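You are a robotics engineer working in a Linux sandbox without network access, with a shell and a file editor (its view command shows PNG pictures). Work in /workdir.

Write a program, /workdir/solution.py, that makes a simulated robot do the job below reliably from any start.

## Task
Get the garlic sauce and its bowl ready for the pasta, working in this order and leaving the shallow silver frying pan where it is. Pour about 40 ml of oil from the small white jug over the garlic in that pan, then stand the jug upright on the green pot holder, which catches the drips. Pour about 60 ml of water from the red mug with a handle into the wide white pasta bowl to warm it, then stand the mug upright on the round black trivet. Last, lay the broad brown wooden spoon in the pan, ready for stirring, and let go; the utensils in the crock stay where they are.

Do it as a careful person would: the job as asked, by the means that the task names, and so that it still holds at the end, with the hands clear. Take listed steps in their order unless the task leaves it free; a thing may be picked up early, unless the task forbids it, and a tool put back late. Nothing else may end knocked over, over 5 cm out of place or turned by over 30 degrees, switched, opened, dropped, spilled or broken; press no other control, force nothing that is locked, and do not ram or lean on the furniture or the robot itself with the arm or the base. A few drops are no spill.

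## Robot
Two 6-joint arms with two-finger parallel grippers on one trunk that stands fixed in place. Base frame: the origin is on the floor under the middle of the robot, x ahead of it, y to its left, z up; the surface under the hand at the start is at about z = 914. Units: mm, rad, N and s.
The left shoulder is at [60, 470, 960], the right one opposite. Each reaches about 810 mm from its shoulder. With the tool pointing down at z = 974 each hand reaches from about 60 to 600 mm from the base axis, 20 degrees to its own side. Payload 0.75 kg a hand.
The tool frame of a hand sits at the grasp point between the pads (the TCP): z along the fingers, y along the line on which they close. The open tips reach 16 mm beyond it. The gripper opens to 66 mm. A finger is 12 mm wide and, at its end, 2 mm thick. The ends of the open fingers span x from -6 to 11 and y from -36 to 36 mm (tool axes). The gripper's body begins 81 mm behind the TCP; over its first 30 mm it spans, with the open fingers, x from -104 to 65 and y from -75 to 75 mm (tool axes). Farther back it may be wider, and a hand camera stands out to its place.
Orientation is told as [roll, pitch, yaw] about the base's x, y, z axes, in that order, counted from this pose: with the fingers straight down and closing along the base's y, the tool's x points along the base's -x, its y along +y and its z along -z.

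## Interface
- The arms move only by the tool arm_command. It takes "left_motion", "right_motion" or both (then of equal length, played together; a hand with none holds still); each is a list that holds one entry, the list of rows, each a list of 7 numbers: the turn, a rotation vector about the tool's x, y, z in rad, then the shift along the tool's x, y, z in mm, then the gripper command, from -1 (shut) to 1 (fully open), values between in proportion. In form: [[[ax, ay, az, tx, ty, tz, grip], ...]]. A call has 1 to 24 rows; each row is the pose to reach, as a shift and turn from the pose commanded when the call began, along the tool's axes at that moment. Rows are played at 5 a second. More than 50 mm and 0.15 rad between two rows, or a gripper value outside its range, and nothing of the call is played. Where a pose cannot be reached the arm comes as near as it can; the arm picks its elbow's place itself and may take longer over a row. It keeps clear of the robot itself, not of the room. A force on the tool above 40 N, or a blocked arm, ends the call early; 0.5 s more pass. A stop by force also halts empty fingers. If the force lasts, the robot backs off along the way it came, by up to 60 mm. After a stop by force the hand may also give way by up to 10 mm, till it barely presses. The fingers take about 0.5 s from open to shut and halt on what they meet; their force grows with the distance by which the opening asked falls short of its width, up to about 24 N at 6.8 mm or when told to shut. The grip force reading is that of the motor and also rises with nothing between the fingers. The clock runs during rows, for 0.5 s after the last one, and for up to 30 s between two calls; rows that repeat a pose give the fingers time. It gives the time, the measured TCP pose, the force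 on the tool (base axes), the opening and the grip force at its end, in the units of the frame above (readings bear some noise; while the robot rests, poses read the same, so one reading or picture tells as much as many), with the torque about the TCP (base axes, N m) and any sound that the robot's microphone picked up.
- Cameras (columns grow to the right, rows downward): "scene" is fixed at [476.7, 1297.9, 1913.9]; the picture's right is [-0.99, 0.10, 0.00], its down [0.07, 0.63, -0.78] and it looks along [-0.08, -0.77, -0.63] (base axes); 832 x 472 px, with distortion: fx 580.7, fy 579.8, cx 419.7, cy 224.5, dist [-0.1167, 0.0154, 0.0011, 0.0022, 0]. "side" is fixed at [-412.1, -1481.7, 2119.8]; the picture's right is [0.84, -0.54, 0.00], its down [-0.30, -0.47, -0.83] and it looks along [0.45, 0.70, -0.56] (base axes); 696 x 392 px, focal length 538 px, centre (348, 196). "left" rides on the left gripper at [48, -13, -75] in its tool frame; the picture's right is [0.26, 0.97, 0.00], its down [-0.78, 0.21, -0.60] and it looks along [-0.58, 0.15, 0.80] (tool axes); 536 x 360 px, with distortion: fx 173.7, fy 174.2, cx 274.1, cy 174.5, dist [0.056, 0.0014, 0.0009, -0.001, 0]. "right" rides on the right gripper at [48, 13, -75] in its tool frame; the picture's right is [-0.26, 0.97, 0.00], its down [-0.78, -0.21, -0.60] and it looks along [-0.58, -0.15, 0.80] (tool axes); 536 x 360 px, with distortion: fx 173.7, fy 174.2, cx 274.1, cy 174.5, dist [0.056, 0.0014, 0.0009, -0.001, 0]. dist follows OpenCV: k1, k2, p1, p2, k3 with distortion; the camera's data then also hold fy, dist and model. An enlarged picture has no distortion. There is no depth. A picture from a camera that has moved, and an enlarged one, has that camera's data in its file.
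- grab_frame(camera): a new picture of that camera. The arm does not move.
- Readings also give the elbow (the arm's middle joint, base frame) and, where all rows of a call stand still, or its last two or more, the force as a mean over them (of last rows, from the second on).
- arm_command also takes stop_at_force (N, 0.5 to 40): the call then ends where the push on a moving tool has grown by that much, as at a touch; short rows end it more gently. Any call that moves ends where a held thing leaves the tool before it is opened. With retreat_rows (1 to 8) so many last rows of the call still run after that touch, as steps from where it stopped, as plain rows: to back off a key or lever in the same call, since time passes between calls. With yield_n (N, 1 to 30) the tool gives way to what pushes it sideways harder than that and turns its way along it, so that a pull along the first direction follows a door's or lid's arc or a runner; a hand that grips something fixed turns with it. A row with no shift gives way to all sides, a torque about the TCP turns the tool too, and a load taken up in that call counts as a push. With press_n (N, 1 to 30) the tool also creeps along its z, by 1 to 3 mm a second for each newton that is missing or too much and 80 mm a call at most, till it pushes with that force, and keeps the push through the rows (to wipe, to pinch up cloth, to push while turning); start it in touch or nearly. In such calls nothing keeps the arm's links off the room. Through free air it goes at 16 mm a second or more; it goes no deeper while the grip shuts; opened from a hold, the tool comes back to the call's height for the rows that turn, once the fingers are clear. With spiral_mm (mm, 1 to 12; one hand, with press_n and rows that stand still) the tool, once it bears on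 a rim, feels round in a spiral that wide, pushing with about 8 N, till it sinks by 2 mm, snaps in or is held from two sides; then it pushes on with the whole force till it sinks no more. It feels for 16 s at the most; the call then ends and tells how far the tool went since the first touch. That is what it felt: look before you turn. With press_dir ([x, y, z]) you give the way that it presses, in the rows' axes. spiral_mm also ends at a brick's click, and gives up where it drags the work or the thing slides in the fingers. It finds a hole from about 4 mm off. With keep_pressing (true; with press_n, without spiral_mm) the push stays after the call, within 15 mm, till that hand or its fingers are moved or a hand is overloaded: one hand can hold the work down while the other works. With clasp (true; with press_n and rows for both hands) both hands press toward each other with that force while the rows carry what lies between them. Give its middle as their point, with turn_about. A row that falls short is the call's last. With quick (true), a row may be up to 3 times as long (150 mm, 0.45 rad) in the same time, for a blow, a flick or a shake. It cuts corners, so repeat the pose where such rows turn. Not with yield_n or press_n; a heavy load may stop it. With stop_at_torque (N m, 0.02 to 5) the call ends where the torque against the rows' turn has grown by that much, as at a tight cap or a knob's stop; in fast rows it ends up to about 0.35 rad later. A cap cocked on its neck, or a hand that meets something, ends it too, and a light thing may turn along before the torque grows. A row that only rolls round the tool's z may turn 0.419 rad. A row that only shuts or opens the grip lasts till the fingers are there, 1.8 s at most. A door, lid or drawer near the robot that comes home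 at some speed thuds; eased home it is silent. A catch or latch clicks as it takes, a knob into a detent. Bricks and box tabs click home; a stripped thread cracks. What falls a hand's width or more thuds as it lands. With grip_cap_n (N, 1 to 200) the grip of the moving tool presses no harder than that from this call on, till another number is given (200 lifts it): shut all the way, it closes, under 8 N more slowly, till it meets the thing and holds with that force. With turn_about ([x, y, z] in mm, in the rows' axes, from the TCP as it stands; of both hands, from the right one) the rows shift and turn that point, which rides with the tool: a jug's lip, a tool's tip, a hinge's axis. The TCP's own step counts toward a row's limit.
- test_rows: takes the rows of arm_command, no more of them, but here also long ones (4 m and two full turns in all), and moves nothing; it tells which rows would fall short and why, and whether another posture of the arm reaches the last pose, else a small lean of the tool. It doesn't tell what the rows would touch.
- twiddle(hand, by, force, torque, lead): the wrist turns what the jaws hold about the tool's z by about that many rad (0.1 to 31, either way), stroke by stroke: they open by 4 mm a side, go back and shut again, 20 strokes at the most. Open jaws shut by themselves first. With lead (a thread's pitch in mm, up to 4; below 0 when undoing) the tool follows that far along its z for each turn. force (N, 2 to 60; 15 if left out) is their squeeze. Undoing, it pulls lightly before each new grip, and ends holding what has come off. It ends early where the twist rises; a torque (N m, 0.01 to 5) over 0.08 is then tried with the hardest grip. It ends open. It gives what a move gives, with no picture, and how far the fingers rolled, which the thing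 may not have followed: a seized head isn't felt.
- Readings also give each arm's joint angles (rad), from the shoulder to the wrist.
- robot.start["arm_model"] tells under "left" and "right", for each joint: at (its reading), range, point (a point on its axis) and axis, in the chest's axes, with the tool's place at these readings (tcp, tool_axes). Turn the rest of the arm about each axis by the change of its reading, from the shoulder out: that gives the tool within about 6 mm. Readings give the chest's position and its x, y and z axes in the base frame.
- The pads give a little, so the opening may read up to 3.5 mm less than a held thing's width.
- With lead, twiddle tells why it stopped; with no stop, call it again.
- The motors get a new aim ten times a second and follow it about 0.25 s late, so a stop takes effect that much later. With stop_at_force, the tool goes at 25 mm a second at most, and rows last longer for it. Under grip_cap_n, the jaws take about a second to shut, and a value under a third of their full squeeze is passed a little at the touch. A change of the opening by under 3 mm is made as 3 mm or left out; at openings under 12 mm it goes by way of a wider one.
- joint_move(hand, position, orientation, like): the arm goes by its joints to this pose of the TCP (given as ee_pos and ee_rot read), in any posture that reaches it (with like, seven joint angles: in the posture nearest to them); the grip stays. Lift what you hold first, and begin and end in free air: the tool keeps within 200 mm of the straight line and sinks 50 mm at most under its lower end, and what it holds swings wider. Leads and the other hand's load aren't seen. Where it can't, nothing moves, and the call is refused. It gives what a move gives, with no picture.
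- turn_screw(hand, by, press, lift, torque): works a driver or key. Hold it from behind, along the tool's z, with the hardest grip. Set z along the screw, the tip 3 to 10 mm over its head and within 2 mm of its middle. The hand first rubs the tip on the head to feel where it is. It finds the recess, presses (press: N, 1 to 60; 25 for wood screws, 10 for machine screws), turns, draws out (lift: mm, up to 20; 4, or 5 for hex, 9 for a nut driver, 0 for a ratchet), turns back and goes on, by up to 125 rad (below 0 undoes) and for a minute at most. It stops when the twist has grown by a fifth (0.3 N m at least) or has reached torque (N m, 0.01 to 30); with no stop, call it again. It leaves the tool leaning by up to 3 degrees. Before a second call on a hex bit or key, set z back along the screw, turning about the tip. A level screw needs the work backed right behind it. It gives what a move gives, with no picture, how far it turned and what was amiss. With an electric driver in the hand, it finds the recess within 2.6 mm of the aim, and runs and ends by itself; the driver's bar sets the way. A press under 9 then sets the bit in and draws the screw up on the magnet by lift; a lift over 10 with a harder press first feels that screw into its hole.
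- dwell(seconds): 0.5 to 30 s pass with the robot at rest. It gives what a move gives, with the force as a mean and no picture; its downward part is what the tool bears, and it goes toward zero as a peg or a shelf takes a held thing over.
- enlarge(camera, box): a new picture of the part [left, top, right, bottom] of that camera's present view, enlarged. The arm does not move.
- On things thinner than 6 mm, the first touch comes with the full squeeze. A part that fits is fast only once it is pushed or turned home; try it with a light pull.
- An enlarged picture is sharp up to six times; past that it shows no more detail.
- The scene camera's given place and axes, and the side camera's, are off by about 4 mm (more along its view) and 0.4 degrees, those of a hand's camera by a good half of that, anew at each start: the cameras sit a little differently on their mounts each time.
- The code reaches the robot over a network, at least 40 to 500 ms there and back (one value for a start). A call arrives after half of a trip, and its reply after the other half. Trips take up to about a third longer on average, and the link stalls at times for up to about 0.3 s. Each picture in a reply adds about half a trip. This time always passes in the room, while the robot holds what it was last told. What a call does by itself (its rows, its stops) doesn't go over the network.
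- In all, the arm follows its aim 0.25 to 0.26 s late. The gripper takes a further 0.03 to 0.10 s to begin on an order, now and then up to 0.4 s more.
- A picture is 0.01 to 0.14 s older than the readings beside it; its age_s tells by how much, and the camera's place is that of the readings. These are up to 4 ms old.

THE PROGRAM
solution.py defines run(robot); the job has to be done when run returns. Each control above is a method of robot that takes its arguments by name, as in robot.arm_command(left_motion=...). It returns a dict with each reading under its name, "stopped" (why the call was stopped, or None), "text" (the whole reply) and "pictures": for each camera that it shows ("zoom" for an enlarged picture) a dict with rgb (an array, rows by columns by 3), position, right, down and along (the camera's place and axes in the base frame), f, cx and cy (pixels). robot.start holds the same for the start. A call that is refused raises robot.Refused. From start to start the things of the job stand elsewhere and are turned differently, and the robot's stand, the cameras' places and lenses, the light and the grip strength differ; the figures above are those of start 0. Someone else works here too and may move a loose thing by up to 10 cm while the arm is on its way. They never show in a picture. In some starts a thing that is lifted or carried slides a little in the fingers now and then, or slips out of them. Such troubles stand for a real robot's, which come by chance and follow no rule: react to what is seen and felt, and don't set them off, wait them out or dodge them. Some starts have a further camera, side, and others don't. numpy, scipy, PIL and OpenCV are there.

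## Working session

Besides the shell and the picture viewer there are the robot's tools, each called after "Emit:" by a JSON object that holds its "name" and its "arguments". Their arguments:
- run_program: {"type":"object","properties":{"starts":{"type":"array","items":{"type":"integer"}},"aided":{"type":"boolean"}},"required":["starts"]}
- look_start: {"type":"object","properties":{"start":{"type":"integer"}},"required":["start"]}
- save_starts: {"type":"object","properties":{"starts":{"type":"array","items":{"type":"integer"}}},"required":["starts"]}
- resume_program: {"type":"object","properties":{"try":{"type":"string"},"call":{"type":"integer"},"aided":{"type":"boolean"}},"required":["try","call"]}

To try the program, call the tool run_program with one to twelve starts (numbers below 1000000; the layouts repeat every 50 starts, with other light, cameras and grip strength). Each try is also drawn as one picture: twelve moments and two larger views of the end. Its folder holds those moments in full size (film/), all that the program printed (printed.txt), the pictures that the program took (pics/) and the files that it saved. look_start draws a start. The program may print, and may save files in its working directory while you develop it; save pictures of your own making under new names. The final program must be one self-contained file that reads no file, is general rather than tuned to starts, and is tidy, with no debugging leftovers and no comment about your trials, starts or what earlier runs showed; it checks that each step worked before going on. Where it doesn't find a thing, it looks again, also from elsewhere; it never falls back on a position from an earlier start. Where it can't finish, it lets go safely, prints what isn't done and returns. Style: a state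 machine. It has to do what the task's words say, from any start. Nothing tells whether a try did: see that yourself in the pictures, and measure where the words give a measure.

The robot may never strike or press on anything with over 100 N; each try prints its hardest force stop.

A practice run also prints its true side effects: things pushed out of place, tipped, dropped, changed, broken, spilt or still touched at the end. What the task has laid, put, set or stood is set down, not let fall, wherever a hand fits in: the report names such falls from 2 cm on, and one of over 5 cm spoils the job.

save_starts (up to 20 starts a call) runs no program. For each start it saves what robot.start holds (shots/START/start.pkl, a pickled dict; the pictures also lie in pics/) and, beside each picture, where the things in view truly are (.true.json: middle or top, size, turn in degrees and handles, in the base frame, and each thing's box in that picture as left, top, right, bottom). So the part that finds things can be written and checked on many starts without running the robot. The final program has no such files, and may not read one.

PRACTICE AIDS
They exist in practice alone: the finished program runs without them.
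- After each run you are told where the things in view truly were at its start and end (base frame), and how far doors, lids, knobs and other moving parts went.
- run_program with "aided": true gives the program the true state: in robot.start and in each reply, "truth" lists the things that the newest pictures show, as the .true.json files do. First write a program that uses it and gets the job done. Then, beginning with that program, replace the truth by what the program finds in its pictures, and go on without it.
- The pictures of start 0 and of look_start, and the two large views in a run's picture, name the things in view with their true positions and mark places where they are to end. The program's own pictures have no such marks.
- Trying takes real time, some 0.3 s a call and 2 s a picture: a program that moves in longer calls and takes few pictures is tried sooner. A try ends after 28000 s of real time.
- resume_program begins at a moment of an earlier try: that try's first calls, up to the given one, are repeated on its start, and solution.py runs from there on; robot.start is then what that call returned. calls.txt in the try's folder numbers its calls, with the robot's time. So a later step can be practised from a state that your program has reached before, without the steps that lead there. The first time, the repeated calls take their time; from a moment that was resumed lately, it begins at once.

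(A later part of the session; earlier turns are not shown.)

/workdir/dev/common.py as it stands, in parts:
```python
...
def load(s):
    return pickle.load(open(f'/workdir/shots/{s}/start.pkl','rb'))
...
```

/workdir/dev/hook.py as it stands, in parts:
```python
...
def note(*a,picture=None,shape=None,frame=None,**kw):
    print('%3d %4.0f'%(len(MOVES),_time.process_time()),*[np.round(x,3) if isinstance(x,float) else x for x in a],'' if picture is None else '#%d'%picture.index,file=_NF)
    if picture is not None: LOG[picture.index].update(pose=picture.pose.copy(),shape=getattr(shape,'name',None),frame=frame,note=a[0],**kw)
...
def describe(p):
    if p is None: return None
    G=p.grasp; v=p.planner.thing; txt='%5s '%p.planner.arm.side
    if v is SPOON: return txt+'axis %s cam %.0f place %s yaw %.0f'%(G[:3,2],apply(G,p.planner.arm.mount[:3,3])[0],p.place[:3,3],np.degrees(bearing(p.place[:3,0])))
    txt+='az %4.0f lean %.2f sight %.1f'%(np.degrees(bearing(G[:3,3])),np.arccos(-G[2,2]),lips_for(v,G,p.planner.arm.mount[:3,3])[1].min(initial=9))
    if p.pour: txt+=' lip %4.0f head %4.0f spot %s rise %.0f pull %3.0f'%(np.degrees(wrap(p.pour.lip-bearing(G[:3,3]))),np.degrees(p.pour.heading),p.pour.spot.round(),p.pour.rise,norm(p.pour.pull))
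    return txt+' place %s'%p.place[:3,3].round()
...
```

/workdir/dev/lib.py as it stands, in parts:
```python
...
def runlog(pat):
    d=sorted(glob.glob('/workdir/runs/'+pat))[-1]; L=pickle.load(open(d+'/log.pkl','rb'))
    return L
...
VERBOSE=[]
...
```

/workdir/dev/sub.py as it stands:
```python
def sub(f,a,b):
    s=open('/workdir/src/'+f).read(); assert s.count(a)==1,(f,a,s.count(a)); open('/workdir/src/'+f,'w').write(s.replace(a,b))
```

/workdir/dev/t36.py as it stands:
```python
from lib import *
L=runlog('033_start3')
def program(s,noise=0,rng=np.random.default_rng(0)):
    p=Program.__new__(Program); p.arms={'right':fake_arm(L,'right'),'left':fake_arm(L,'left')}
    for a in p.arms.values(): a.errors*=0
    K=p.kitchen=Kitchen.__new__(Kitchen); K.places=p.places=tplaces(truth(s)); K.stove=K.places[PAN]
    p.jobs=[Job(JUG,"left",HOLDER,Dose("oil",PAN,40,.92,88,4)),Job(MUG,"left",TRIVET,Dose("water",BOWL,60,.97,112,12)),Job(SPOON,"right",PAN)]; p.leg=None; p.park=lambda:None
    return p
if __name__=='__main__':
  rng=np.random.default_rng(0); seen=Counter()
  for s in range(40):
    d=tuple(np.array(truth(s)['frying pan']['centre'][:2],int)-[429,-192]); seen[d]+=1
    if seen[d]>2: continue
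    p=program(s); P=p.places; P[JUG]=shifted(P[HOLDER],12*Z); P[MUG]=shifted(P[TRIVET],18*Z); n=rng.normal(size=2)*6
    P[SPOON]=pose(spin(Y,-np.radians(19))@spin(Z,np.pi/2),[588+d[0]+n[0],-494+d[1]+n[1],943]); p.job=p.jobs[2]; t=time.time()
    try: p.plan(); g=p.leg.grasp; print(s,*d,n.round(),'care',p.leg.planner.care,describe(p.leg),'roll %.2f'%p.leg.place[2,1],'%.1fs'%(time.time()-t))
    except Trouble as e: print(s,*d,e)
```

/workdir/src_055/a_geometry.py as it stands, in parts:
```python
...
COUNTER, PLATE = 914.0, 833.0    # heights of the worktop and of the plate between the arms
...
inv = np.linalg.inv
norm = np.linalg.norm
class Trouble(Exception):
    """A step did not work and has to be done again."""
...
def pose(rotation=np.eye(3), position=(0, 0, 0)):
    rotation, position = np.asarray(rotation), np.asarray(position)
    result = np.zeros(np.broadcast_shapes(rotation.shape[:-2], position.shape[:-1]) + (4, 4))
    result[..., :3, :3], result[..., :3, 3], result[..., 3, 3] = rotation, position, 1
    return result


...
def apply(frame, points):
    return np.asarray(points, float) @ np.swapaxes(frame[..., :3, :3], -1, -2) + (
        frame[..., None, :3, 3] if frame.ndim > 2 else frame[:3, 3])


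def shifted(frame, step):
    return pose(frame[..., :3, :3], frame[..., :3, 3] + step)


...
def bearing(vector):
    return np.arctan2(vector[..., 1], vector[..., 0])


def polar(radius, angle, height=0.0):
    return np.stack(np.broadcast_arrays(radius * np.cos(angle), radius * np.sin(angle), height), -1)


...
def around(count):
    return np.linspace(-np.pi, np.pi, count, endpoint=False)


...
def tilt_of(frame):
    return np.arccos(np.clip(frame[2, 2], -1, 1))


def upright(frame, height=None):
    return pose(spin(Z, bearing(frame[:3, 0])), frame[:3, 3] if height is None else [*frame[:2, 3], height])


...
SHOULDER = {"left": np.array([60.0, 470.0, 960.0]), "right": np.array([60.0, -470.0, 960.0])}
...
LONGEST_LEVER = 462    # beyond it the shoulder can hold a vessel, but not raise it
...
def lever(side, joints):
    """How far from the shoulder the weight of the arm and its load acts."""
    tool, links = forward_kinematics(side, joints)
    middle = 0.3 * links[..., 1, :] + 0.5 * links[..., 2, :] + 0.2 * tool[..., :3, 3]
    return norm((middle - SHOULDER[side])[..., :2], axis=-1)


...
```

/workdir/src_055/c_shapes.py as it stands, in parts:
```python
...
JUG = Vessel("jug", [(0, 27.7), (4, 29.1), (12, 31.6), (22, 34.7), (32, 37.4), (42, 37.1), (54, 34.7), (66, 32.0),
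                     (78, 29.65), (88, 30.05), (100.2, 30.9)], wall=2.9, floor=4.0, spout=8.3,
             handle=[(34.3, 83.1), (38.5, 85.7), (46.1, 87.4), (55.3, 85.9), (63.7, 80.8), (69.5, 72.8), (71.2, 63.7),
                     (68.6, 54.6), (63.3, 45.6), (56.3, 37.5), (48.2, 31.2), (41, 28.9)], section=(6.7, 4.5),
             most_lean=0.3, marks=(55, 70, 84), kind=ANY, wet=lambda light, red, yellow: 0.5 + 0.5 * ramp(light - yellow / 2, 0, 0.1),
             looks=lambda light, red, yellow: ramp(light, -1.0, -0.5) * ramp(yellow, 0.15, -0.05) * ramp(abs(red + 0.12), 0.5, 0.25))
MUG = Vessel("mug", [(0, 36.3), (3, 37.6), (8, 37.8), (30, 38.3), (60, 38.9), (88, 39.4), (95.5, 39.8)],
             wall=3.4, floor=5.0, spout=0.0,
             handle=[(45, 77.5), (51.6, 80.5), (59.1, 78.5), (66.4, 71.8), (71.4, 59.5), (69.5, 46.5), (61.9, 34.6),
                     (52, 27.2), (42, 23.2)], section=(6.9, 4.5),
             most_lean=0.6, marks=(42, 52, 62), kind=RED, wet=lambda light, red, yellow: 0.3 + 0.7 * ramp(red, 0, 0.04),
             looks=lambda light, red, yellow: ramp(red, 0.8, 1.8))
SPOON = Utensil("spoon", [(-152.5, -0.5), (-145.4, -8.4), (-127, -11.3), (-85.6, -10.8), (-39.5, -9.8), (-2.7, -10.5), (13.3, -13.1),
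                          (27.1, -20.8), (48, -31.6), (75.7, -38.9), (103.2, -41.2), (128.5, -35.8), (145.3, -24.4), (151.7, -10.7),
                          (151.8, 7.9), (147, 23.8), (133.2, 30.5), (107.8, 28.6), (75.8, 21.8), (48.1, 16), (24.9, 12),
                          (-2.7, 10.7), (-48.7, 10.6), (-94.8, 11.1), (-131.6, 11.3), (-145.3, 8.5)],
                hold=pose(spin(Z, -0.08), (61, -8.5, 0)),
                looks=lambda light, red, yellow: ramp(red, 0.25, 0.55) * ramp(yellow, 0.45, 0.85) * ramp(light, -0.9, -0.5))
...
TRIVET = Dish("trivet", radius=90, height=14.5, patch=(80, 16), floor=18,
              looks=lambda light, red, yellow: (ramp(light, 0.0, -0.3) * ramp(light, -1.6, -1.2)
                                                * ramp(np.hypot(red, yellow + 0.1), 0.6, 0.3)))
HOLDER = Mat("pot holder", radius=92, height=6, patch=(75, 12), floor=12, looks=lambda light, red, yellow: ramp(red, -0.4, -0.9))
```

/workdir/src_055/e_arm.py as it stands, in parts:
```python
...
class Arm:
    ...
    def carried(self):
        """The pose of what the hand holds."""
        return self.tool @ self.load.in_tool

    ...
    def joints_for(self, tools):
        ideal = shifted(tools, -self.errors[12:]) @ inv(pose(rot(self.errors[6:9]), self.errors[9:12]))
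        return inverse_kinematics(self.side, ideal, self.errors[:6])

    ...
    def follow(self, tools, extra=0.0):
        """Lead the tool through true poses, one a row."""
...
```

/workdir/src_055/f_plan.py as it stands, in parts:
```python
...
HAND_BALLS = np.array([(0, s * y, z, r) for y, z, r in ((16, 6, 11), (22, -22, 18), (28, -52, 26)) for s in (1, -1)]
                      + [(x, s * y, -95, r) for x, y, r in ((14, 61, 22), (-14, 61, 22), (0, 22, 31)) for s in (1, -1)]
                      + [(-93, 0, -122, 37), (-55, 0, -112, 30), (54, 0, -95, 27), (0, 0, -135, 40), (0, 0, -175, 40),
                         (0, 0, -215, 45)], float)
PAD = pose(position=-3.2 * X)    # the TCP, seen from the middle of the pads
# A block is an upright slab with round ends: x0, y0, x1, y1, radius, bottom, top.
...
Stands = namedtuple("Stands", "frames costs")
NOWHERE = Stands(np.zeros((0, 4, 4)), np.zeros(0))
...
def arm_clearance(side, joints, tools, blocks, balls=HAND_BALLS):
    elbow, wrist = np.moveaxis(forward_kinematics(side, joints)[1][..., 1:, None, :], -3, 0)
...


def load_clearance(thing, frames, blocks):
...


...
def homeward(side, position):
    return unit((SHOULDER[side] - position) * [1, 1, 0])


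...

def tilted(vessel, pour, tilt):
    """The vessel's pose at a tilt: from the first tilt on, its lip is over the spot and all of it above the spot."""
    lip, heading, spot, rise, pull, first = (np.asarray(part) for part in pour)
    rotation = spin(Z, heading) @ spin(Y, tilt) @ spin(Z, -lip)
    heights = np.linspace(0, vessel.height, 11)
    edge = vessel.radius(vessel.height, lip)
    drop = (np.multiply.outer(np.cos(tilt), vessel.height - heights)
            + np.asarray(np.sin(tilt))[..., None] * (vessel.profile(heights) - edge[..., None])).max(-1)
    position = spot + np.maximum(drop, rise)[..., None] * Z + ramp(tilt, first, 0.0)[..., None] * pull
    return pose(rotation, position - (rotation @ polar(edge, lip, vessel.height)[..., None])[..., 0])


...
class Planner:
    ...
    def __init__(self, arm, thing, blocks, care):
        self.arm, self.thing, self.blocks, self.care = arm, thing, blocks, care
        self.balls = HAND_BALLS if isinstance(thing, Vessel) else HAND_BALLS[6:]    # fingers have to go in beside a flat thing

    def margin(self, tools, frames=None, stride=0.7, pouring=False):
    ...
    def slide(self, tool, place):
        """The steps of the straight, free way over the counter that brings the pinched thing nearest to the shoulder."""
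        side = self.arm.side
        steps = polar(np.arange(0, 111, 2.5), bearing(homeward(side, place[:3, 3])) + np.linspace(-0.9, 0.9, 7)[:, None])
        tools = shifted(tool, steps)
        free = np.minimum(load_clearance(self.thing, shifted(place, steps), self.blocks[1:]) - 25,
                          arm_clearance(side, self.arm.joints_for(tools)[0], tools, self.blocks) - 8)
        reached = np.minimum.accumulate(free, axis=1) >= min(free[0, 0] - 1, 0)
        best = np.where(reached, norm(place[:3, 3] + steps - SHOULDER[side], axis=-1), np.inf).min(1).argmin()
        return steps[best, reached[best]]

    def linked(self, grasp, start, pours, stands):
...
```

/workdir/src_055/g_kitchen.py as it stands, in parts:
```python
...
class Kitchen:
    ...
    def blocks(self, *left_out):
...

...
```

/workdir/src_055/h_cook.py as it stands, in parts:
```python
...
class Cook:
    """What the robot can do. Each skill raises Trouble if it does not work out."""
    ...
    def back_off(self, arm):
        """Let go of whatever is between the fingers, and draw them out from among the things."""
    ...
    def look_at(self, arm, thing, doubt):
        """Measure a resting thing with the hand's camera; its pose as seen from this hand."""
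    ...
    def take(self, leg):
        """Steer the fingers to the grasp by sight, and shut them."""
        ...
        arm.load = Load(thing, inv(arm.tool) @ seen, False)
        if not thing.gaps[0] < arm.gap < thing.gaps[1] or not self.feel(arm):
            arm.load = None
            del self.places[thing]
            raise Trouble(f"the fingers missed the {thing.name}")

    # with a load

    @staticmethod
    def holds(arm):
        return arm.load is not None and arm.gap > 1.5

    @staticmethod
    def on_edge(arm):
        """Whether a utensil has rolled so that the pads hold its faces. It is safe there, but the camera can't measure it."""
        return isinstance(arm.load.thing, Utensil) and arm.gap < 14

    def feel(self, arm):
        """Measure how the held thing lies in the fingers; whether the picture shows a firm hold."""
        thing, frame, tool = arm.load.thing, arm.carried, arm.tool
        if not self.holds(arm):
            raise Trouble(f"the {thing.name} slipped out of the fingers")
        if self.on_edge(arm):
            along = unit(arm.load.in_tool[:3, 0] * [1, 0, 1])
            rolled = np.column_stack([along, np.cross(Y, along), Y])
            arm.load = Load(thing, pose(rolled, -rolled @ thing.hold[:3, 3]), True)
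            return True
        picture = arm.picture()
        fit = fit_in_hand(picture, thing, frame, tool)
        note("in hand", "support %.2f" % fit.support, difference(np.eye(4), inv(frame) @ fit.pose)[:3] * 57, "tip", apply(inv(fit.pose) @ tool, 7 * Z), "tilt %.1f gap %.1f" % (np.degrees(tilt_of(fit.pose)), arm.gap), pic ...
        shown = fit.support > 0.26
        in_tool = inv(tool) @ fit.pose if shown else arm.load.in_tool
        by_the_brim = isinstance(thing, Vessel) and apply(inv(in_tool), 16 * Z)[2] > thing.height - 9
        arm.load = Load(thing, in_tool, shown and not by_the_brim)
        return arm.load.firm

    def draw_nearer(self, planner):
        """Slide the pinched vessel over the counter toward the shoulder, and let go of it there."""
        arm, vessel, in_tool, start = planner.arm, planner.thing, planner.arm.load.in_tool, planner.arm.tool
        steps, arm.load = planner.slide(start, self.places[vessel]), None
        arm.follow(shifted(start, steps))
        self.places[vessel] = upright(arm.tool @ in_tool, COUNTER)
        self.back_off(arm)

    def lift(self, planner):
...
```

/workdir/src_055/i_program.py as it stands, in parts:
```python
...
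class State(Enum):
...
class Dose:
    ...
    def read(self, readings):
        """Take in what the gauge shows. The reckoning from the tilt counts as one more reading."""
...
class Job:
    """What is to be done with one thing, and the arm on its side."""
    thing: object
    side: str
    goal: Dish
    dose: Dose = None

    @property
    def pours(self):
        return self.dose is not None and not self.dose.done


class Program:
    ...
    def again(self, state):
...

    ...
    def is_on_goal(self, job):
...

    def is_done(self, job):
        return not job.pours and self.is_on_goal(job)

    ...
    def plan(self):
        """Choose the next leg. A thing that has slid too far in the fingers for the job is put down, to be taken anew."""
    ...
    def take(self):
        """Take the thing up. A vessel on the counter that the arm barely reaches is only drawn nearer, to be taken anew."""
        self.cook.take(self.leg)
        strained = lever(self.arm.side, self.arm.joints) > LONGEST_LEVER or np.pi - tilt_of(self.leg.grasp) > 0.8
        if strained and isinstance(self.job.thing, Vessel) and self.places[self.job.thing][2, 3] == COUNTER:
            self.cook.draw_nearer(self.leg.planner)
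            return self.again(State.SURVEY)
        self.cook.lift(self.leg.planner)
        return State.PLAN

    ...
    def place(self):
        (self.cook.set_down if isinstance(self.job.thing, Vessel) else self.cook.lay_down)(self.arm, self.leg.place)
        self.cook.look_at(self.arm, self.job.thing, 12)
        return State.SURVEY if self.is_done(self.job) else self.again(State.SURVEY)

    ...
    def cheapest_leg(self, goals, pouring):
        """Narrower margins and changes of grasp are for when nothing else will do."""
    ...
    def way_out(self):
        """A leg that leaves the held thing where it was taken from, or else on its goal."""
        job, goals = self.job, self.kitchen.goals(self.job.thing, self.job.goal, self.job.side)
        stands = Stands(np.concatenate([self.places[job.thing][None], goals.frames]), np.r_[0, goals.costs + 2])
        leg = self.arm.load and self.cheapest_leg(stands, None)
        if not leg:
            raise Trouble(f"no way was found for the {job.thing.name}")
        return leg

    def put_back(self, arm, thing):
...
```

```bash
cd /workdir; cat > dev/t85.py <<'EOF'
import pickle,glob,sys,numpy as np
for d in sorted(glob.glob('runs/0[3-5]*_start*')):
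    try: L=pickle.load(open(d+'/log.pkl','rb'))
    except Exception: continue
    last={}
    for i,l in enumerate(L):
        for t in l['truth'] or []:
            n=t['name']
            if n in('frying pan','pasta bowl','trivet','pot holder'):
                c=np.array(t['centre'][:2])
                if n in last and np.hypot(*(c-last[n]))>8: print(d,'pic',i,'t %.0f'%l['read']['t'],n,last[n],'->',c,'yaw',t['yaw'])
                last[n]=c
EOF
python dev/t85.py; cat runs/045_start18/printed.txt; sed -n '/STATE TAKE spoon/,$p' runs/045_start18/notes.txt | cut -c1-150 | tail -22
```

```text
runs/045_start18 pic 116 t 343 frying pan [ 429. -192.] -> [ 425. -115.] yaw -113.0
118   59 STATE PLAN spoon 
118   59 plan 1 0 1.258 right axis [-0.31 -0.1  -0.94] cam 128 place [ 512.02 -163.53  975.37] yaw 120 
118   59 STATE CARRY spoon 
120   60 in hand support 0.58 [-0.65 -0.31 -0.2 ] tip [58.66 -8.61 -1.62] tilt 18.3 gap 54.1 #116
120   60 moved? pan 0.197 [0.37 0.32 0.06] [-11.33  80.71] 
120   61 dish pan [0.37 0.32 0.06] [465.57 -21.99 914.  ] 
120   61 STATE PLAN spoon 
120   61 plan 1 0 inf None 
120   61 plan 0.5 0 1.33 right axis [-0.32 -0.09 -0.94] cam 129 place [447.39  45.84 975.48] yaw -75 
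120   61 STATE CARRY spoon 
123   62 in hand support 0.50 [-0.29 -0.76 -0.16] tip [58.76 -8.8  -1.07] tilt 16.6 gap 54.1 #120
123   63 moved? pan 0.753 [0.35 0.3  0.12] [-4.    2.67] 
123   63 STATE PLACE spoon 
125   63 laid [ 0.75 -0.11 -1.08] 54.1 
127   63 look spoon support 0.59 shift [ 3.53  0.01  0.32  1.13 -1.63  5.9 ] #124
127   63 STATE SURVEY spoon 
129   64 moved? pan 0.686 [0.37 0.31] [-1.6   1.94] 
129   64 moved? bowl 1.273 [0.64 0.63] [-0.6   0.68] 
129   64 moved? trivet 0.364 [0.17 0.19] [-0.5  4. ] 
129   66 moved? pot holder 0.407 [0.2  0.22] [-3.61 13.39] 
129   66 moved? mug 0.591 [0.32 0.27] [-3.96 -4.01] 
129   66 moved? jug 0.7 [0.35 0.35] [-8.48 -4.72] 
```

```bash
cd /workdir/dev; cat > p1.py <<'EOF'
from sub import sub
sub('f_plan.py','''        self.balls = HAND_BALLS if isinstance(thing, Vessel) else HAND_BALLS[6:]    # fingers have to go in beside a flat thing
''','''        self.balls = HAND_BALLS if isinstance(thing, Vessel) else SLIM_HAND
''')
sub('f_plan.py','''PAD = pose(position=-3.2 * X)''','''SLIM_HAND = HAND_BALLS[6:] - [0, 0, 0, 5]    # for flat things, beside which the fingers have to go right down
PAD = pose(position=-3.2 * X)''')
sub('f_plan.py','''        """The steps of the straight, free way over the counter that brings the pinched thing nearest to the shoulder."""
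        side = self.arm.side
        steps = polar(np.arange(0, 111, 2.5), bearing(homeward(side, place[:3, 3])) + np.linspace(-0.9, 0.9, 7)[:, None])
        tools = shifted(tool, steps)
        free = np.minimum(load_clearance(self.thing, shifted(place, steps), self.blocks[1:]) - 25,
                          arm_clearance(side, self.arm.joints_for(tools)[0], tools, self.blocks) - 8)
        reached = np.minimum.accumulate(free, axis=1) >= min(free[0, 0] - 1, 0)
        best = np.where(reached, norm(place[:3, 3] + steps - SHOULDER[side], axis=-1), np.inf).min(1).argmin()
        return steps[best, reached[best]]
''','''        """The steps of the straight way that brings the pinched thing best into the open and within easy reach.

        A vessel slides on the counter; a utensil goes just above the bars of the stove.
        """
        side, rise = self.arm.side, 0 if isinstance(self.thing, Vessel) else 16
        lengths = np.arange(0, 111, 2.5)
        steps = polar(lengths, bearing(homeward(side, place[:3, 3])) + around(20)[:, None], rise)
        tools = shifted(tool, steps)
        joints, slack = self.arm.joints_for(tools)
        free = np.minimum(load_clearance(self.thing, shifted(place, steps + 4 * rise * Z), self.blocks[1:]) - 25,
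                          arm_clearance(side, joints, tools, self.blocks, self.balls) - 8)
        reached = np.logical_and.accumulate((free >= min(free[0, 0] - 1, 0)) & (slack >= min(slack[0, 0], 0)), axis=1)
        costs = np.maximum(norm(place[:3, 3] + steps - SHOULDER[side], axis=-1), 430) - 2 * np.minimum(free, rise * 2) + lengths / 10
        way, end = np.unravel_index(np.where(reached, costs, np.inf).argmin(), costs.shape)
        return steps[way, :end + 1]
''')
sub('h_cook.py','''    def draw_nearer(self, planner):
        """Slide the pinched vessel over the counter toward the shoulder, and let go of it there."""
        arm, vessel, in_tool, start = planner.arm, planner.thing, planner.arm.load.in_tool, planner.arm.tool
        steps, arm.load = planner.slide(start, self.places[vessel]), None
        arm.follow(shifted(start, steps))
        self.places[vessel] = upright(arm.tool @ in_tool, COUNTER)
        self.back_off(arm)
''','''    @staticmethod
    def is_awkward(arm):
        """Whether the fresh hold is unfit for carrying: at the end of the arm's reach, or with a fingertip barely on the edge."""
        thing, grasp = arm.load.thing, inv(arm.load.in_tool)
        if isinstance(thing, Vessel):
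            on_counter = abs(arm.carried[2, 3] - COUNTER) < 9
            return on_counter and (lever(arm.side, arm.joints) > LONGEST_LEVER or np.pi - tilt_of(grasp) > 0.8)
        depths = apply(grasp, [(3, side * arm.gap / 2, 16) for side in (1, -1)])[:, 2] * np.sign(grasp[2, 2])
        note("depths", depths)
        return Cook.on_edge(arm) or depths.min() < 5 < np.ptp(depths)

    def draw_out(self, planner):
        """Draw the pinched thing into the open and toward the shoulder, and let go of it there."""
        arm, thing, in_tool, start = planner.arm, planner.thing, planner.arm.load.in_tool, planner.arm.tool
        place, arm.load = self.places.pop(thing), None
        steps = planner.slide(start, place)
        note("slide", steps[-1])
        arm.follow(shifted(start, np.vstack([np.linspace(0, steps[0], 4), steps])))
        if isinstance(thing, Vessel):
            self.places[thing] = upright(arm.tool @ in_tool, place[2, 3])
        self.back_off(arm)
''')
sub('i_program.py','''        """Take the thing up. A vessel on the counter that the arm barely reaches is only drawn nearer, to be taken anew."""
        self.cook.take(self.leg)
        strained = lever(self.arm.side, self.arm.joints) > LONGEST_LEVER or np.pi - tilt_of(self.leg.grasp) > 0.8
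        if strained and isinstance(self.job.thing, Vessel) and self.places[self.job.thing][2, 3] == COUNTER:
            self.cook.draw_nearer(self.leg.planner)
            return self.again(State.SURVEY)
''','''        """Take the thing up. If it can't be carried safely from here, it is only drawn out, to be taken anew."""
        self.job.placed = False
        self.cook.take(self.leg)
        if self.leg.place is None or self.cook.is_awkward(self.arm) and self.setbacks[self.job.thing] < self.PATIENCE / 2:
            self.cook.draw_out(self.leg.planner)
            return self.again(State.SURVEY)
''')
sub('i_program.py','''        """A leg that leaves the held thing where it was taken from, or else on its goal."""
        job, goals = self.job, self.kitchen.goals(self.job.thing, self.job.goal, self.job.side)
        stands = Stands(np.concatenate([self.places[job.thing][None], goals.frames]), np.r_[0, goals.costs + 2])
        leg = self.arm.load and self.cheapest_leg(stands, None)
        if not leg:
            raise Trouble(f"no way was found for the {job.thing.name}")
        return leg
''','''        """A leg that leaves the held thing where it was taken from, or else on its goal. With empty hands, a mere grasp."""
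        job, goals = self.job, self.kitchen.goals(self.job.thing, self.job.goal, self.job.side) if self.arm.load else NOWHERE
        leg = self.cheapest_leg(Stands(np.concatenate([self.places[job.thing][None], goals.frames]), np.r_[0, goals.costs + 2]), None)
        if not leg:
            raise Trouble(f"no way was found for the {job.thing.name}")
        return leg if self.arm.load else leg._replace(place=None)
''')
sub('i_program.py','''    dose: Dose = None

''','''    dose: Dose = None
    placed: bool = False    # whether the thing was set down gently after it was last taken

''')
sub('i_program.py','''        return not job.pours and self.is_on_goal(job)''','''        return not job.pours and job.placed and self.is_on_goal(job)''')
sub('i_program.py','''        self.cook.look_at(self.arm, self.job.thing, 12)
''','''        self.job.placed = True
        self.cook.look_at(self.arm, self.job.thing, 12)
''')
s=open('hook.py').read()
s=s.replace("    if v is SPOON: return","    if p.place is None: return txt+'mere grasp %s'%G[:3,2]\n    if v is SPOON: return"); open('hook.py','w').write(s)
EOF
python p1.py; cat > t86.py <<'EOF'
from t36 import *
VERBOSE.append(1)
p=program(1); P=p.places; P[JUG]=shifted(P[HOLDER],12*Z); P[MUG]=shifted(P[TRIVET],18*Z); p.job=p.jobs[2]
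l=runlog('055_start101')[138]; P[SPOON]=l['frame']; print(P[SPOON])
t=time.time(); p.plan(); print(describe(p.leg),time.time()-t)
st=p.leg.planner.slide(P[SPOON]@p.leg.grasp,P[SPOON]); print(st[[0,-1]])
P[SPOON]=shifted(P[SPOON],st[-1]*[1,1,0]); p.leg=None; t=time.time(); p.plan(); print(describe(p.leg),time.time()-t)
EOF
export OMP_NUM_THREADS=1; (python t86.py > /tmp/o86 2>&1 &) ; python t36.py; sleep 200; cat /tmp/o86
```

```text
0 -50 -50 [ 1. -1.] care 0.5 right axis [-0.3  -0.04 -0.95] cam 126 place [391.88 -92.18 970.1 ] yaw -60 roll 0.00 3.9s
1 -50 0 [4. 1.] care 0 right axis [-0.3  -0.04 -0.95] cam 126 place [391.88 -42.18 970.1 ] yaw -60 roll 0.00 5.6s
2 150 -50 [-3.  2.] care 0.5 right axis [-0.03 -0.32 -0.95] cam 107 place [ 662.12 -213.82  975.37] yaw 120 roll -0.26 4.2s
3 0 0 [8. 6.] care -0.5 right axis [-0.3  -0.04 -0.95] cam 43 place [ 512.12 -163.82  975.37] yaw 120 roll -0.26 6.7s
4 0 50 [-4. -8.] care 1 right axis [-0.3  -0.04 -0.95] cam 126 place [512.12   7.82 975.48] yaw -120 roll 0.26 1.4s
5 0 0 [-4.  0.] care 1 right axis [-0.3  -0.04 -0.95] cam 126 place [477.   -32.77 970.1 ] yaw -90 roll 0.00 1.7s
8 0 50 [-14.  -1.] care 1 right axis [-0.29  0.02 -0.96] cam 126 place [512.12   7.82 975.48] yaw -120 roll 0.26 1.4s
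9 -50 50 [-7. -4.] care 1 right axis [-0.29  0.02 -0.96] cam 126 place [408.82  14.84 970.1 ] yaw -75 roll 0.00 1.6s
10 -50 0 [-3. -2.] care 1 right axis [-0.3  -0.04 -0.95] cam 43 place [ 462.12 -163.82  975.37] yaw 120 roll -0.26 1.7s
12 50 50 [2. 6.] care 0 right axis [-0.3  -0.04 -0.95] cam 126 place [562.12   7.82 975.48] yaw -120 roll 0.26 3.7s
16 -50 -50 [-1.  8.] care 0.5 right axis [-0.3  -0.04 -0.95] cam 126 place [391.88 -92.18 970.1 ] yaw -60 roll 0.00 4.0s
21 50 50 [-4.  2.] care 1 right axis [-0.3  -0.04 -0.95] cam 126 place [562.12   7.82 983.67] yaw -120 roll 0.49 1.4s
24 50 -150 [5. 1.] care -0.5 right axis [-0.3  -0.04 -0.95] cam 126 place [ 562.12 -313.82  970.1 ] yaw 120 roll 0.00 7.0s
25 0 -100 [-4. -6.] care 1 right axis [-0.3  -0.04 -0.95] cam 126 place [ 458.82 -135.16  970.1 ] yaw -75 roll 0.00 2.0s
30 100 -100 [-3.  1.] care 0 right axis [-0.3  -0.04 -0.95] cam 126 place [ 612.12 -142.18  975.48] yaw -120 roll 0.26 4.8s
31 -50 50 [-6. -1.] care 1 right axis [-0.29  0.02 -0.96] cam 126 place [408.82  14.84 970.1 ] yaw -75 roll 0.00 1.7s
39 50 0 [-1.  3.] care 0.5 right axis [-0.3  -0.04 -0.95] cam 126 place [562.12 -42.18 975.48] yaw -120 roll 0.26 3.0s
[[  -0.5    -0.86    0.13  417.12]
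 [   0.87   -0.49    0.12 -399.83]
 [  -0.04    0.17    0.98  934.52]
 [   0.      0.      0.      1.  ]]
plan 1 0 inf None
plan 0.5 0 inf None
plan 0 0 inf None
plan -0.5 0 inf None
plan 1 0 0.30000000000000004 right axis [ 0.29 -0.02 -0.96] cam -4 place [ 417.12 -399.83  934.52] yaw 120
right mere grasp [ 0.29 -0.02 -0.96] 224.9016842842102
[[   0.     -0.     16.  ]
 [  21.21 -107.94   16.  ]]
plan 1 0 0.3 right axis [-0.29  0.02 -0.96] cam 126 place [408.82 -35.16 970.1 ] yaw -75
right axis [-0.29  0.02 -0.96] cam 126 place [408.82 -35.16 970.1 ] yaw -75 1.5319857597351074
```

```bash
cd /workdir/dev; cat > p2.py <<'EOF'
from sub import sub
sub('i_program.py','''        job, goals = self.job, self.kitchen.goals(self.job.thing, self.job.goal, self.job.side) if self.arm.load else NOWHERE
        leg = self.cheapest_leg(Stands(np.concatenate([self.places[job.thing][None], goals.frames]), np.r_[0, goals.costs + 2]), None)
        if not leg:
            raise Trouble(f"no way was found for the {job.thing.name}")
        return leg if self.arm.load else leg._replace(place=None)
''','''        job, load, place = self.job, self.arm.load, self.places[self.job.thing]
        goals = self.kitchen.goals(job.thing, job.goal, job.side) if load else NOWHERE
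        stands = Stands(np.concatenate([place[None], goals.frames]), np.r_[0, goals.costs + 2])
        leg = (load or can_slide(job.thing, place)) and self.cheapest_leg(stands, None)
        if not leg:
            raise Trouble(f"no way was found for the {job.thing.name}")
        return leg if load else leg._replace(place=None)
''')
sub('i_program.py','''        self.job.placed = False
        self.cook.take(self.leg)
        if self.leg.place is None or self.cook.is_awkward(self.arm) and self.setbacks[self.job.thing] < self.PATIENCE / 2:
''','''        thing, self.job.placed = self.job.thing, False
        self.cook.take(self.leg)
        awkward = self.cook.is_awkward(self.arm) and self.setbacks[thing] < self.PATIENCE / 2
        if self.leg.place is None or awkward and can_slide(thing, self.places[thing]):
''')
sub('h_cook.py','''            on_counter = abs(arm.carried[2, 3] - COUNTER) < 9
            return on_counter and (lever(arm.side, arm.joints) > LONGEST_LEVER or np.pi - tilt_of(grasp) > 0.8)
''','''            return lever(arm.side, arm.joints) > LONGEST_LEVER or np.pi - tilt_of(grasp) > 0.8
''')
sub('h_cook.py','''            self.places[thing] = upright(arm.tool @ in_tool, place[2, 3])
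''','''            self.places[thing] = upright(arm.tool @ in_tool, COUNTER)
''')
sub('f_plan.py','''def tilted(vessel, pour, tilt):''','''def can_slide(thing, place):
    return isinstance(thing, Utensil) or place[2, 3] == COUNTER


def tilted(vessel, pour, tilt):''')
EOF
python p2.py; ./mk.sh e16.py
```

```text
(no output)
```

Emit:
{"name": "run_program", "arguments": {"starts": [101,114,102,130,103,124]}}

```text
start 101: the program ran to its end; ended at 138 s after 73 calls; force stops 0; side effects: none; picture: runs/056_start101/film.png
truly, at the start (base frame, mm): milk jug middle [332.0, 148.0, 964.0], turned -6.0 degrees; frying pan middle [379.0, -192.0, 978.0], turned -118.0 degrees; pot holder middle [360.0, 330.0, 920.0], turned -90.0 degrees; mug middle [479.0, 153.0, 961.0], turned 156.0 degrees; pasta bowl middle [360.0, 678.0, 936.0], turned -31.0 degrees; trivet middle [560.0, 330.0, 923.0], turned -90.0 degrees; wooden spoon middle [538.0, -494.0, 943.0], turned -90.0 degrees; burner grate middle [422.0, -538.0, 922.0], turned -90.0 degrees; front right burner knob middle [253.0, -519.0, 838.0], turned to 0.0 degrees (shut 0.0, open 165.0); back right burner knob middle [253.0, -619.0, 838.0], turned to 0.0 degrees (shut 0.0, open 165.0); oven knob middle [253.0, -317.0, 838.0], turned to 0.0 degrees (shut 0.0, open 265.0); stock pot lid middle [649.0, -538.0, 1094.0], turned 0.0 degrees; stock pot middle [649.0, -538.0, 1003.0], turned 0.0 degrees; back left burner knob middle [253.0, -15.0, 838.0], turned to 0.0 degrees (shut 0.0, open 165.0); burner grate middle [422.0, -100.0, 922.0], turned -90.0 degrees; burner grate middle [646.0, -538.0, 922.0], turned 90.0 degrees
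truly, at the end (base frame, mm): milk jug middle [332.0, 148.0, 964.0], turned -6.0 degrees; frying pan middle [379.0, -192.0, 978.0], turned -118.0 degrees; pot holder middle [360.0, 330.0, 920.0], turned -90.0 degrees; mug middle [479.0, 153.0, 961.0], turned 156.0 degrees; pasta bowl middle [360.0, 678.0, 936.0], turned -31.0 degrees; trivet middle [560.0, 330.0, 923.0], turned -90.0 degrees; wooden spoon middle [405.0, -37.0, 972.0], turned 104.0 degrees; back right burner knob middle [253.0, -619.0, 838.0], turned to 0.0 degrees (shut 0.0, open 165.0); front right burner knob middle [253.0, -519.0, 838.0], turned to 0.0 degrees (shut 0.0, open 165.0); burner grate middle [424.0, -538.0, 922.0], turned -91.0 degrees
truly, parts that move: front right burner knob turns from 0 (shut) to 165 (open) degrees: 0 at the start, 0 to 0 on the way, 0 at the end; back right burner knob turns from 0 (shut) to 165 (open) degrees: 0 at the start, 0 to 0 on the way, 0 at the end; oven knob turns from 0 (shut) to 265 (open) degrees: 0 at the start, 0 to 0 on the way, 0 at the end; back left burner knob turns from 0 (shut) to 165 (open) degrees: 0 at the start, 0 to 0 on the way, 0 at the end; front left burner knob turns from 0 (shut) to 165 (open) degrees: 0 at the start, 0 to 0 on the way, 0 at the end

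start 114: the program ran to its end; ended at 113 s after 70 calls; force stops 0; side effects: none; picture: runs/056_start114/film.png
truly, at the start (base frame, mm): milk jug middle [400.0, 132.0, 964.0], turned -90.0 degrees; frying pan middle [429.0, -192.0, 978.0], turned -118.0 degrees; pot holder middle [410.0, 330.0, 920.0], turned -90.0 degrees; mug middle [584.0, 159.0, 961.0], turned 7.0 degrees; pasta bowl middle [427.0, 592.0, 936.0], turned -162.0 degrees; trivet middle [610.0, 330.0, 923.0], turned -90.0 degrees; wooden spoon middle [588.0, -494.0, 943.0], turned -90.0 degrees; burner grate middle [472.0, -538.0, 922.0], turned -90.0 degrees; front right burner knob middle [303.0, -519.0, 838.0], turned to 0.0 degrees (shut 0.0, open 165.0); back right burner knob middle [303.0, -619.0, 838.0], turned to 0.0 degrees (shut 0.0, open 165.0); oven knob middle [303.0, -317.0, 838.0], turned to 0.0 degrees (shut 0.0, open 265.0); back left burner knob middle [303.0, -15.0, 838.0], turned to 0.0 degrees (shut 0.0, open 165.0); stock pot lid middle [699.0, -538.0, 1094.0], turned 0.0 degrees; burner grate middle [472.0, -100.0, 922.0], turned -90.0 degrees; stock pot middle [699.0, -538.0, 1003.0], turned 0.0 degrees
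truly, at the end (base frame, mm): milk jug middle [400.0, 132.0, 964.0], turned -90.0 degrees; frying pan middle [429.0, -192.0, 978.0], turned -118.0 degrees; pot holder middle [410.0, 330.0, 920.0], turned -90.0 degrees; mug middle [584.0, 159.0, 961.0], turned 7.0 degrees; pasta bowl middle [427.0, 592.0, 936.0], turned -162.0 degrees; trivet middle [610.0, 330.0, 923.0], turned -90.0 degrees; wooden spoon middle [473.0, -42.0, 970.0], turned 92.0 degrees; front right burner knob middle [303.0, -519.0, 838.0], turned to 0.0 degrees (shut 0.0, open 165.0)
truly, parts that move: front right burner knob turns from 0 (shut) to 165 (open) degrees: 0 at the start, 0 to 0 on the way, 0 at the end; back right burner knob turns from 0 (shut) to 165 (open) degrees: 0 at the start, 0 to 0 on the way, 0 at the end; oven knob turns from 0 (shut) to 265 (open) degrees: 0 at the start, 0 to 0 on the way, 0 at the end; back left burner knob turns from 0 (shut) to 165 (open) degrees: 0 at the start, 0 to 0 on the way, 0 at the end; hood light knob turns from 0 (shut) to 90 (open) degrees: 90 at the start, 90 to 90 on the way, 90 at the end; front left burner knob turns from 0 (shut) to 165 (open) degrees: 0 at the start, 0 to 0 on the way, 0 at the end

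start 102: the program ran to its end; ended at 248 s after 150 calls; force stops 4, the hardest at 40 N; side effects: none; picture: runs/056_start102/film.png
truly, at the start (base frame, mm): milk jug middle [548.0, 123.0, 964.0], turned 178.0 degrees; frying pan middle [579.0, -242.0, 978.0], turned -118.0 degrees; pot holder middle [560.0, 280.0, 920.0], turned -90.0 degrees; mug middle [711.0, 120.0, 961.0], turned 13.0 degrees; pasta bowl middle [559.0, 560.0, 936.0], turned -108.0 degrees; trivet middle [760.0, 280.0, 923.0], turned -90.0 degrees; wooden spoon middle [738.0, -544.0, 943.0], turned -90.0 degrees; front right burner knob middle [453.0, -569.0, 838.0], turned to 0.0 degrees (shut 0.0, open 165.0); oven knob middle [453.0, -367.0, 838.0], turned to 0.0 degrees (shut 0.0, open 265.0); back right burner knob middle [453.0, -669.0, 838.0], turned to 0.0 degrees (shut 0.0, open 165.0); burner grate middle [622.0, -588.0, 922.0], turned -90.0 degrees
truly, at the end (base frame, mm): milk jug middle [548.0, 123.0, 964.0], turned 178.0 degrees; frying pan middle [579.0, -242.0, 978.0], turned -118.0 degrees; pot holder middle [560.0, 280.0, 920.0], turned -90.0 degrees; mug middle [711.0, 120.0, 961.0], turned 13.0 degrees; pasta bowl middle [559.0, 560.0, 936.0], turned -108.0 degrees; trivet middle [760.0, 280.0, 923.0], turned -90.0 degrees; wooden spoon middle [658.0, -545.0, 938.0], turned -77.0 degrees
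truly, parts that move: front right burner knob turns from 0 (shut) to 165 (open) degrees: 0 at the start, 0 to 0 on the way, 0 at the end; oven knob turns from 0 (shut) to 265 (open) degrees: 0 at the start, 0 to 0 on the way, 0 at the end; back right burner knob turns from 0 (shut) to 165 (open) degrees: 0 at the start, 0 to 0 on the way, 0 at the end; front left burner knob turns from 0 (shut) to 165 (open) degrees: 0 at the start, 0 to 0 on the way, 0 at the end; back left burner knob turns from 0 (shut) to 165 (open) degrees: 0 at the start, 0 to 0 on the way, 0 at the end
TAKE: the right arm stopped in row 1 (right hand): the force on the tool passed its limit at 40 N (the readings are from after the stop); the commanded pose is now the measured one
TAKE: the right arm stopped in row 2 (right hand): the force on the tool passed its limit at 40 N (the readings are from after the stop); the commanded pose is now the measured one
RECOVER: the right arm stopped in row 3 (right hand): the force on the tool passed its limit at 40 N (the readings are from after the stop); the commanded pose is now the measured one
RECOVER: the right arm stopped in row 3 (right hand): the force on the tool passed its limit at 40 N (the readings are from after the stop); the commanded pose is now the measured one
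PLAN: no way was found for the spoon
PLAN: no way was found for the spoon
PLAN: no way was found for the spoon
PLAN: no way was found for the spoon
PLAN: no way was found for the spoon
PLAN: no way was found for the spoon
Not done: the spoon is not known to rest on the pan.

start 130: the program ran to its end; ended at 147 s after 73 calls; force stops 0; side effects: none; picture: runs/056_start130/film.png
truly, at the start (base frame, mm): milk jug middle [460.0, 78.0, 964.0], turned 178.0 degrees; frying pan middle [529.0, -292.0, 978.0], turned -118.0 degrees; pot holder middle [510.0, 230.0, 920.0], turned -90.0 degrees; mug middle [656.0, 61.0, 961.0], turned -80.0 degrees; pasta bowl middle [538.0, 500.0, 936.0], turned -170.0 degrees; trivet middle [710.0, 230.0, 923.0], turned -90.0 degrees; wooden spoon middle [688.0, -594.0, 943.0], turned -90.0 degrees; oven knob middle [403.0, -417.0, 838.0], turned to 0.0 degrees (shut 0.0, open 265.0); front right burner knob middle [403.0, -619.0, 838.0], turned to 0.0 degrees (shut 0.0, open 165.0); burner grate middle [572.0, -638.0, 922.0], turned -90.0 degrees; back right burner knob middle [403.0, -719.0, 838.0], turned to 0.0 degrees (shut 0.0, open 165.0); front left burner knob middle [403.0, -215.0, 838.0], turned to 0.0 degrees (shut 0.0, open 165.0); back left burner knob middle [403.0, -115.0, 838.0], turned to 0.0 degrees (shut 0.0, open 165.0); burner grate middle [572.0, -200.0, 922.0], turned -90.0 degrees
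truly, at the end (base frame, mm): milk jug middle [460.0, 78.0, 964.0], turned 178.0 degrees; frying pan middle [529.0, -292.0, 978.0], turned -118.0 degrees; pot holder middle [510.0, 230.0, 920.0], turned -90.0 degrees; mug middle [656.0, 61.0, 961.0], turned -80.0 degrees; pasta bowl middle [538.0, 500.0, 936.0], turned -170.0 degrees; trivet middle [710.0, 230.0, 923.0], turned -90.0 degrees; wooden spoon middle [614.0, -134.0, 973.0], turned 60.0 degrees
truly, parts that move: oven knob turns from 0 (shut) to 265 (open) degrees: 0 at the start, 0 to 0 on the way, 0 at the end; front right burner knob turns from 0 (shut) to 165 (open) degrees: 0 at the start, 0 to 0 on the way, 0 at the end; back right burner knob turns from 0 (shut) to 165 (open) degrees: 0 at the start, 0 to 0 on the way, 0 at the end; front left burner knob turns from 0 (shut) to 165 (open) degrees: 0 at the start, 0 to 0 on the way, 0 at the end; back left burner knob turns from 0 (shut) to 165 (open) degrees: 0 at the start, 0 to 0 on the way, 0 at the end

start 103: the program ran to its end; ended at 124 s after 80 calls; force stops 0; side effects: none; picture: runs/056_start103/film.png
truly, at the start (base frame, mm): milk jug middle [357.0, 157.0, 964.0], turned -165.0 degrees; frying pan middle [429.0, -192.0, 978.0], turned -118.0 degrees; pot holder middle [410.0, 330.0, 920.0], turned -90.0 degrees; mug middle [535.0, 180.0, 961.0], turned -178.0 degrees; pasta bowl middle [408.0, 608.0, 936.0], turned -95.0 degrees; trivet middle [610.0, 330.0, 923.0], turned -90.0 degrees; wooden spoon middle [588.0, -494.0, 943.0], turned -90.0 degrees; burner grate middle [472.0, -538.0, 922.0], turned -90.0 degrees; front right burner knob middle [303.0, -519.0, 838.0], turned to 0.0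 degrees (shut 0.0, open 165.0); back right burner knob middle [303.0, -619.0, 838.0], turned to 0.0 degrees (shut 0.0, open 165.0); oven knob middle [303.0, -317.0, 838.0], turned to 0.0 degrees (shut 0.0, open 265.0); stock pot lid middle [699.0, -538.0, 1094.0], turned 0.0 degrees; back left burner knob middle [303.0, -15.0, 838.0], turned to 0.0 degrees (shut 0.0, open 165.0); stock pot middle [699.0, -538.0, 1003.0], turned 0.0 degrees; burner grate middle [472.0, -100.0, 922.0], turned -90.0 degrees
truly, at the end (base frame, mm): milk jug middle [357.0, 157.0, 964.0], turned -165.0 degrees; frying pan middle [429.0, -192.0, 978.0], turned -118.0 degrees; pot holder middle [410.0, 330.0, 920.0], turned -90.0 degrees; mug middle [535.0, 180.0, 961.0], turned -178.0 degrees; pasta bowl middle [408.0, 608.0, 936.0], turned -95.0 degrees; trivet middle [610.0, 330.0, 923.0], turned -90.0 degrees; wooden spoon middle [477.0, -40.0, 971.0], turned 91.0 degrees; back right burner knob middle [303.0, -619.0, 838.0], turned to 0.0 degrees (shut 0.0, open 165.0)
truly, parts that move: front right burner knob turns from 0 (shut) to 165 (open) degrees: 0 at the start, 0 to 0 on the way, 0 at the end; back right burner knob turns from 0 (shut) to 165 (open) degrees: 0 at the start, 0 to 0 on the way, 0 at the end; oven knob turns from 0 (shut) to 265 (open) degrees: 0 at the start, 0 to 0 on the way, 0 at the end; back left burner knob turns from 0 (shut) to 165 (open) degrees: 0 at the start, 0 to 0 on the way, 0 at the end; front left burner knob turns from 0 (shut) to 165 (open) degrees: 0 at the start, 0 to 0 on the way, 0 at the end

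start 124: the program ran to its end; ended at 113 s after 66 calls; force stops 0; side effects: none; picture: runs/056_start124/film.png
truly, at the start (base frame, mm): milk jug middle [377.0, 7.0, 964.0], turned -92.0 degrees; frying pan middle [479.0, -342.0, 978.0], turned -118.0 degrees; pot holder middle [460.0, 180.0, 920.0], turned -90.0 degrees; mug middle [584.0, 18.0, 961.0], turned -1.0 degrees; pasta bowl middle [468.0, 450.0, 936.0], turned 2.0 degrees; trivet middle [660.0, 180.0, 923.0], turned -90.0 degrees; wooden spoon middle [638.0, -644.0, 943.0], turned -90.0 degrees; burner grate middle [522.0, -250.0, 922.0], turned -90.0 degrees; back left burner knob middle [353.0, -165.0, 838.0], turned to 0.0 degrees (shut 0.0, open 165.0); front left burner knob middle [353.0, -265.0, 838.0], turned to 0.0 degrees (shut 0.0, open 165.0)
truly, at the end (base frame, mm): milk jug middle [377.0, 7.0, 964.0], turned -92.0 degrees; frying pan middle [479.0, -342.0, 978.0], turned -118.0 degrees; pot holder middle [460.0, 180.0, 920.0], turned -90.0 degrees; mug middle [584.0, 18.0, 961.0], turned -1.0 degrees; pasta bowl middle [468.0, 450.0, 936.0], turned 2.0 degrees; trivet middle [660.0, 180.0, 923.0], turned -90.0 degrees; wooden spoon middle [525.0, -336.0, 974.0], turned -90.0 degrees; front right burner knob middle [353.0, -669.0, 838.0], turned to 0.0 degrees (shut 0.0, open 165.0); back right burner knob middle [353.0, -769.0, 838.0], turned to 0.0 degrees (shut 0.0, open 165.0)
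truly, parts that move: back left burner knob turns from 0 (shut) to 165 (open) degrees: 0 at the start, 0 to 0 on the way, 0 at the end; front left burner knob turns from 0 (shut) to 165 (open) degrees: 0 at the start, 0 to 0 on the way, 0 at the end; oven knob turns from 0 (shut) to 265 (open) degrees: 0 at the start, 0 to 0 on the way, 0 at the end; front right burner knob turns from 0 (shut) to 165 (open) degrees: 0 at the start, 0 to 0 on the way, 0 at the end; back right burner knob turns from 0 (shut) to 165 (open) degrees: 0 at the start, 0 to 0 on the way, 0 at the end
```

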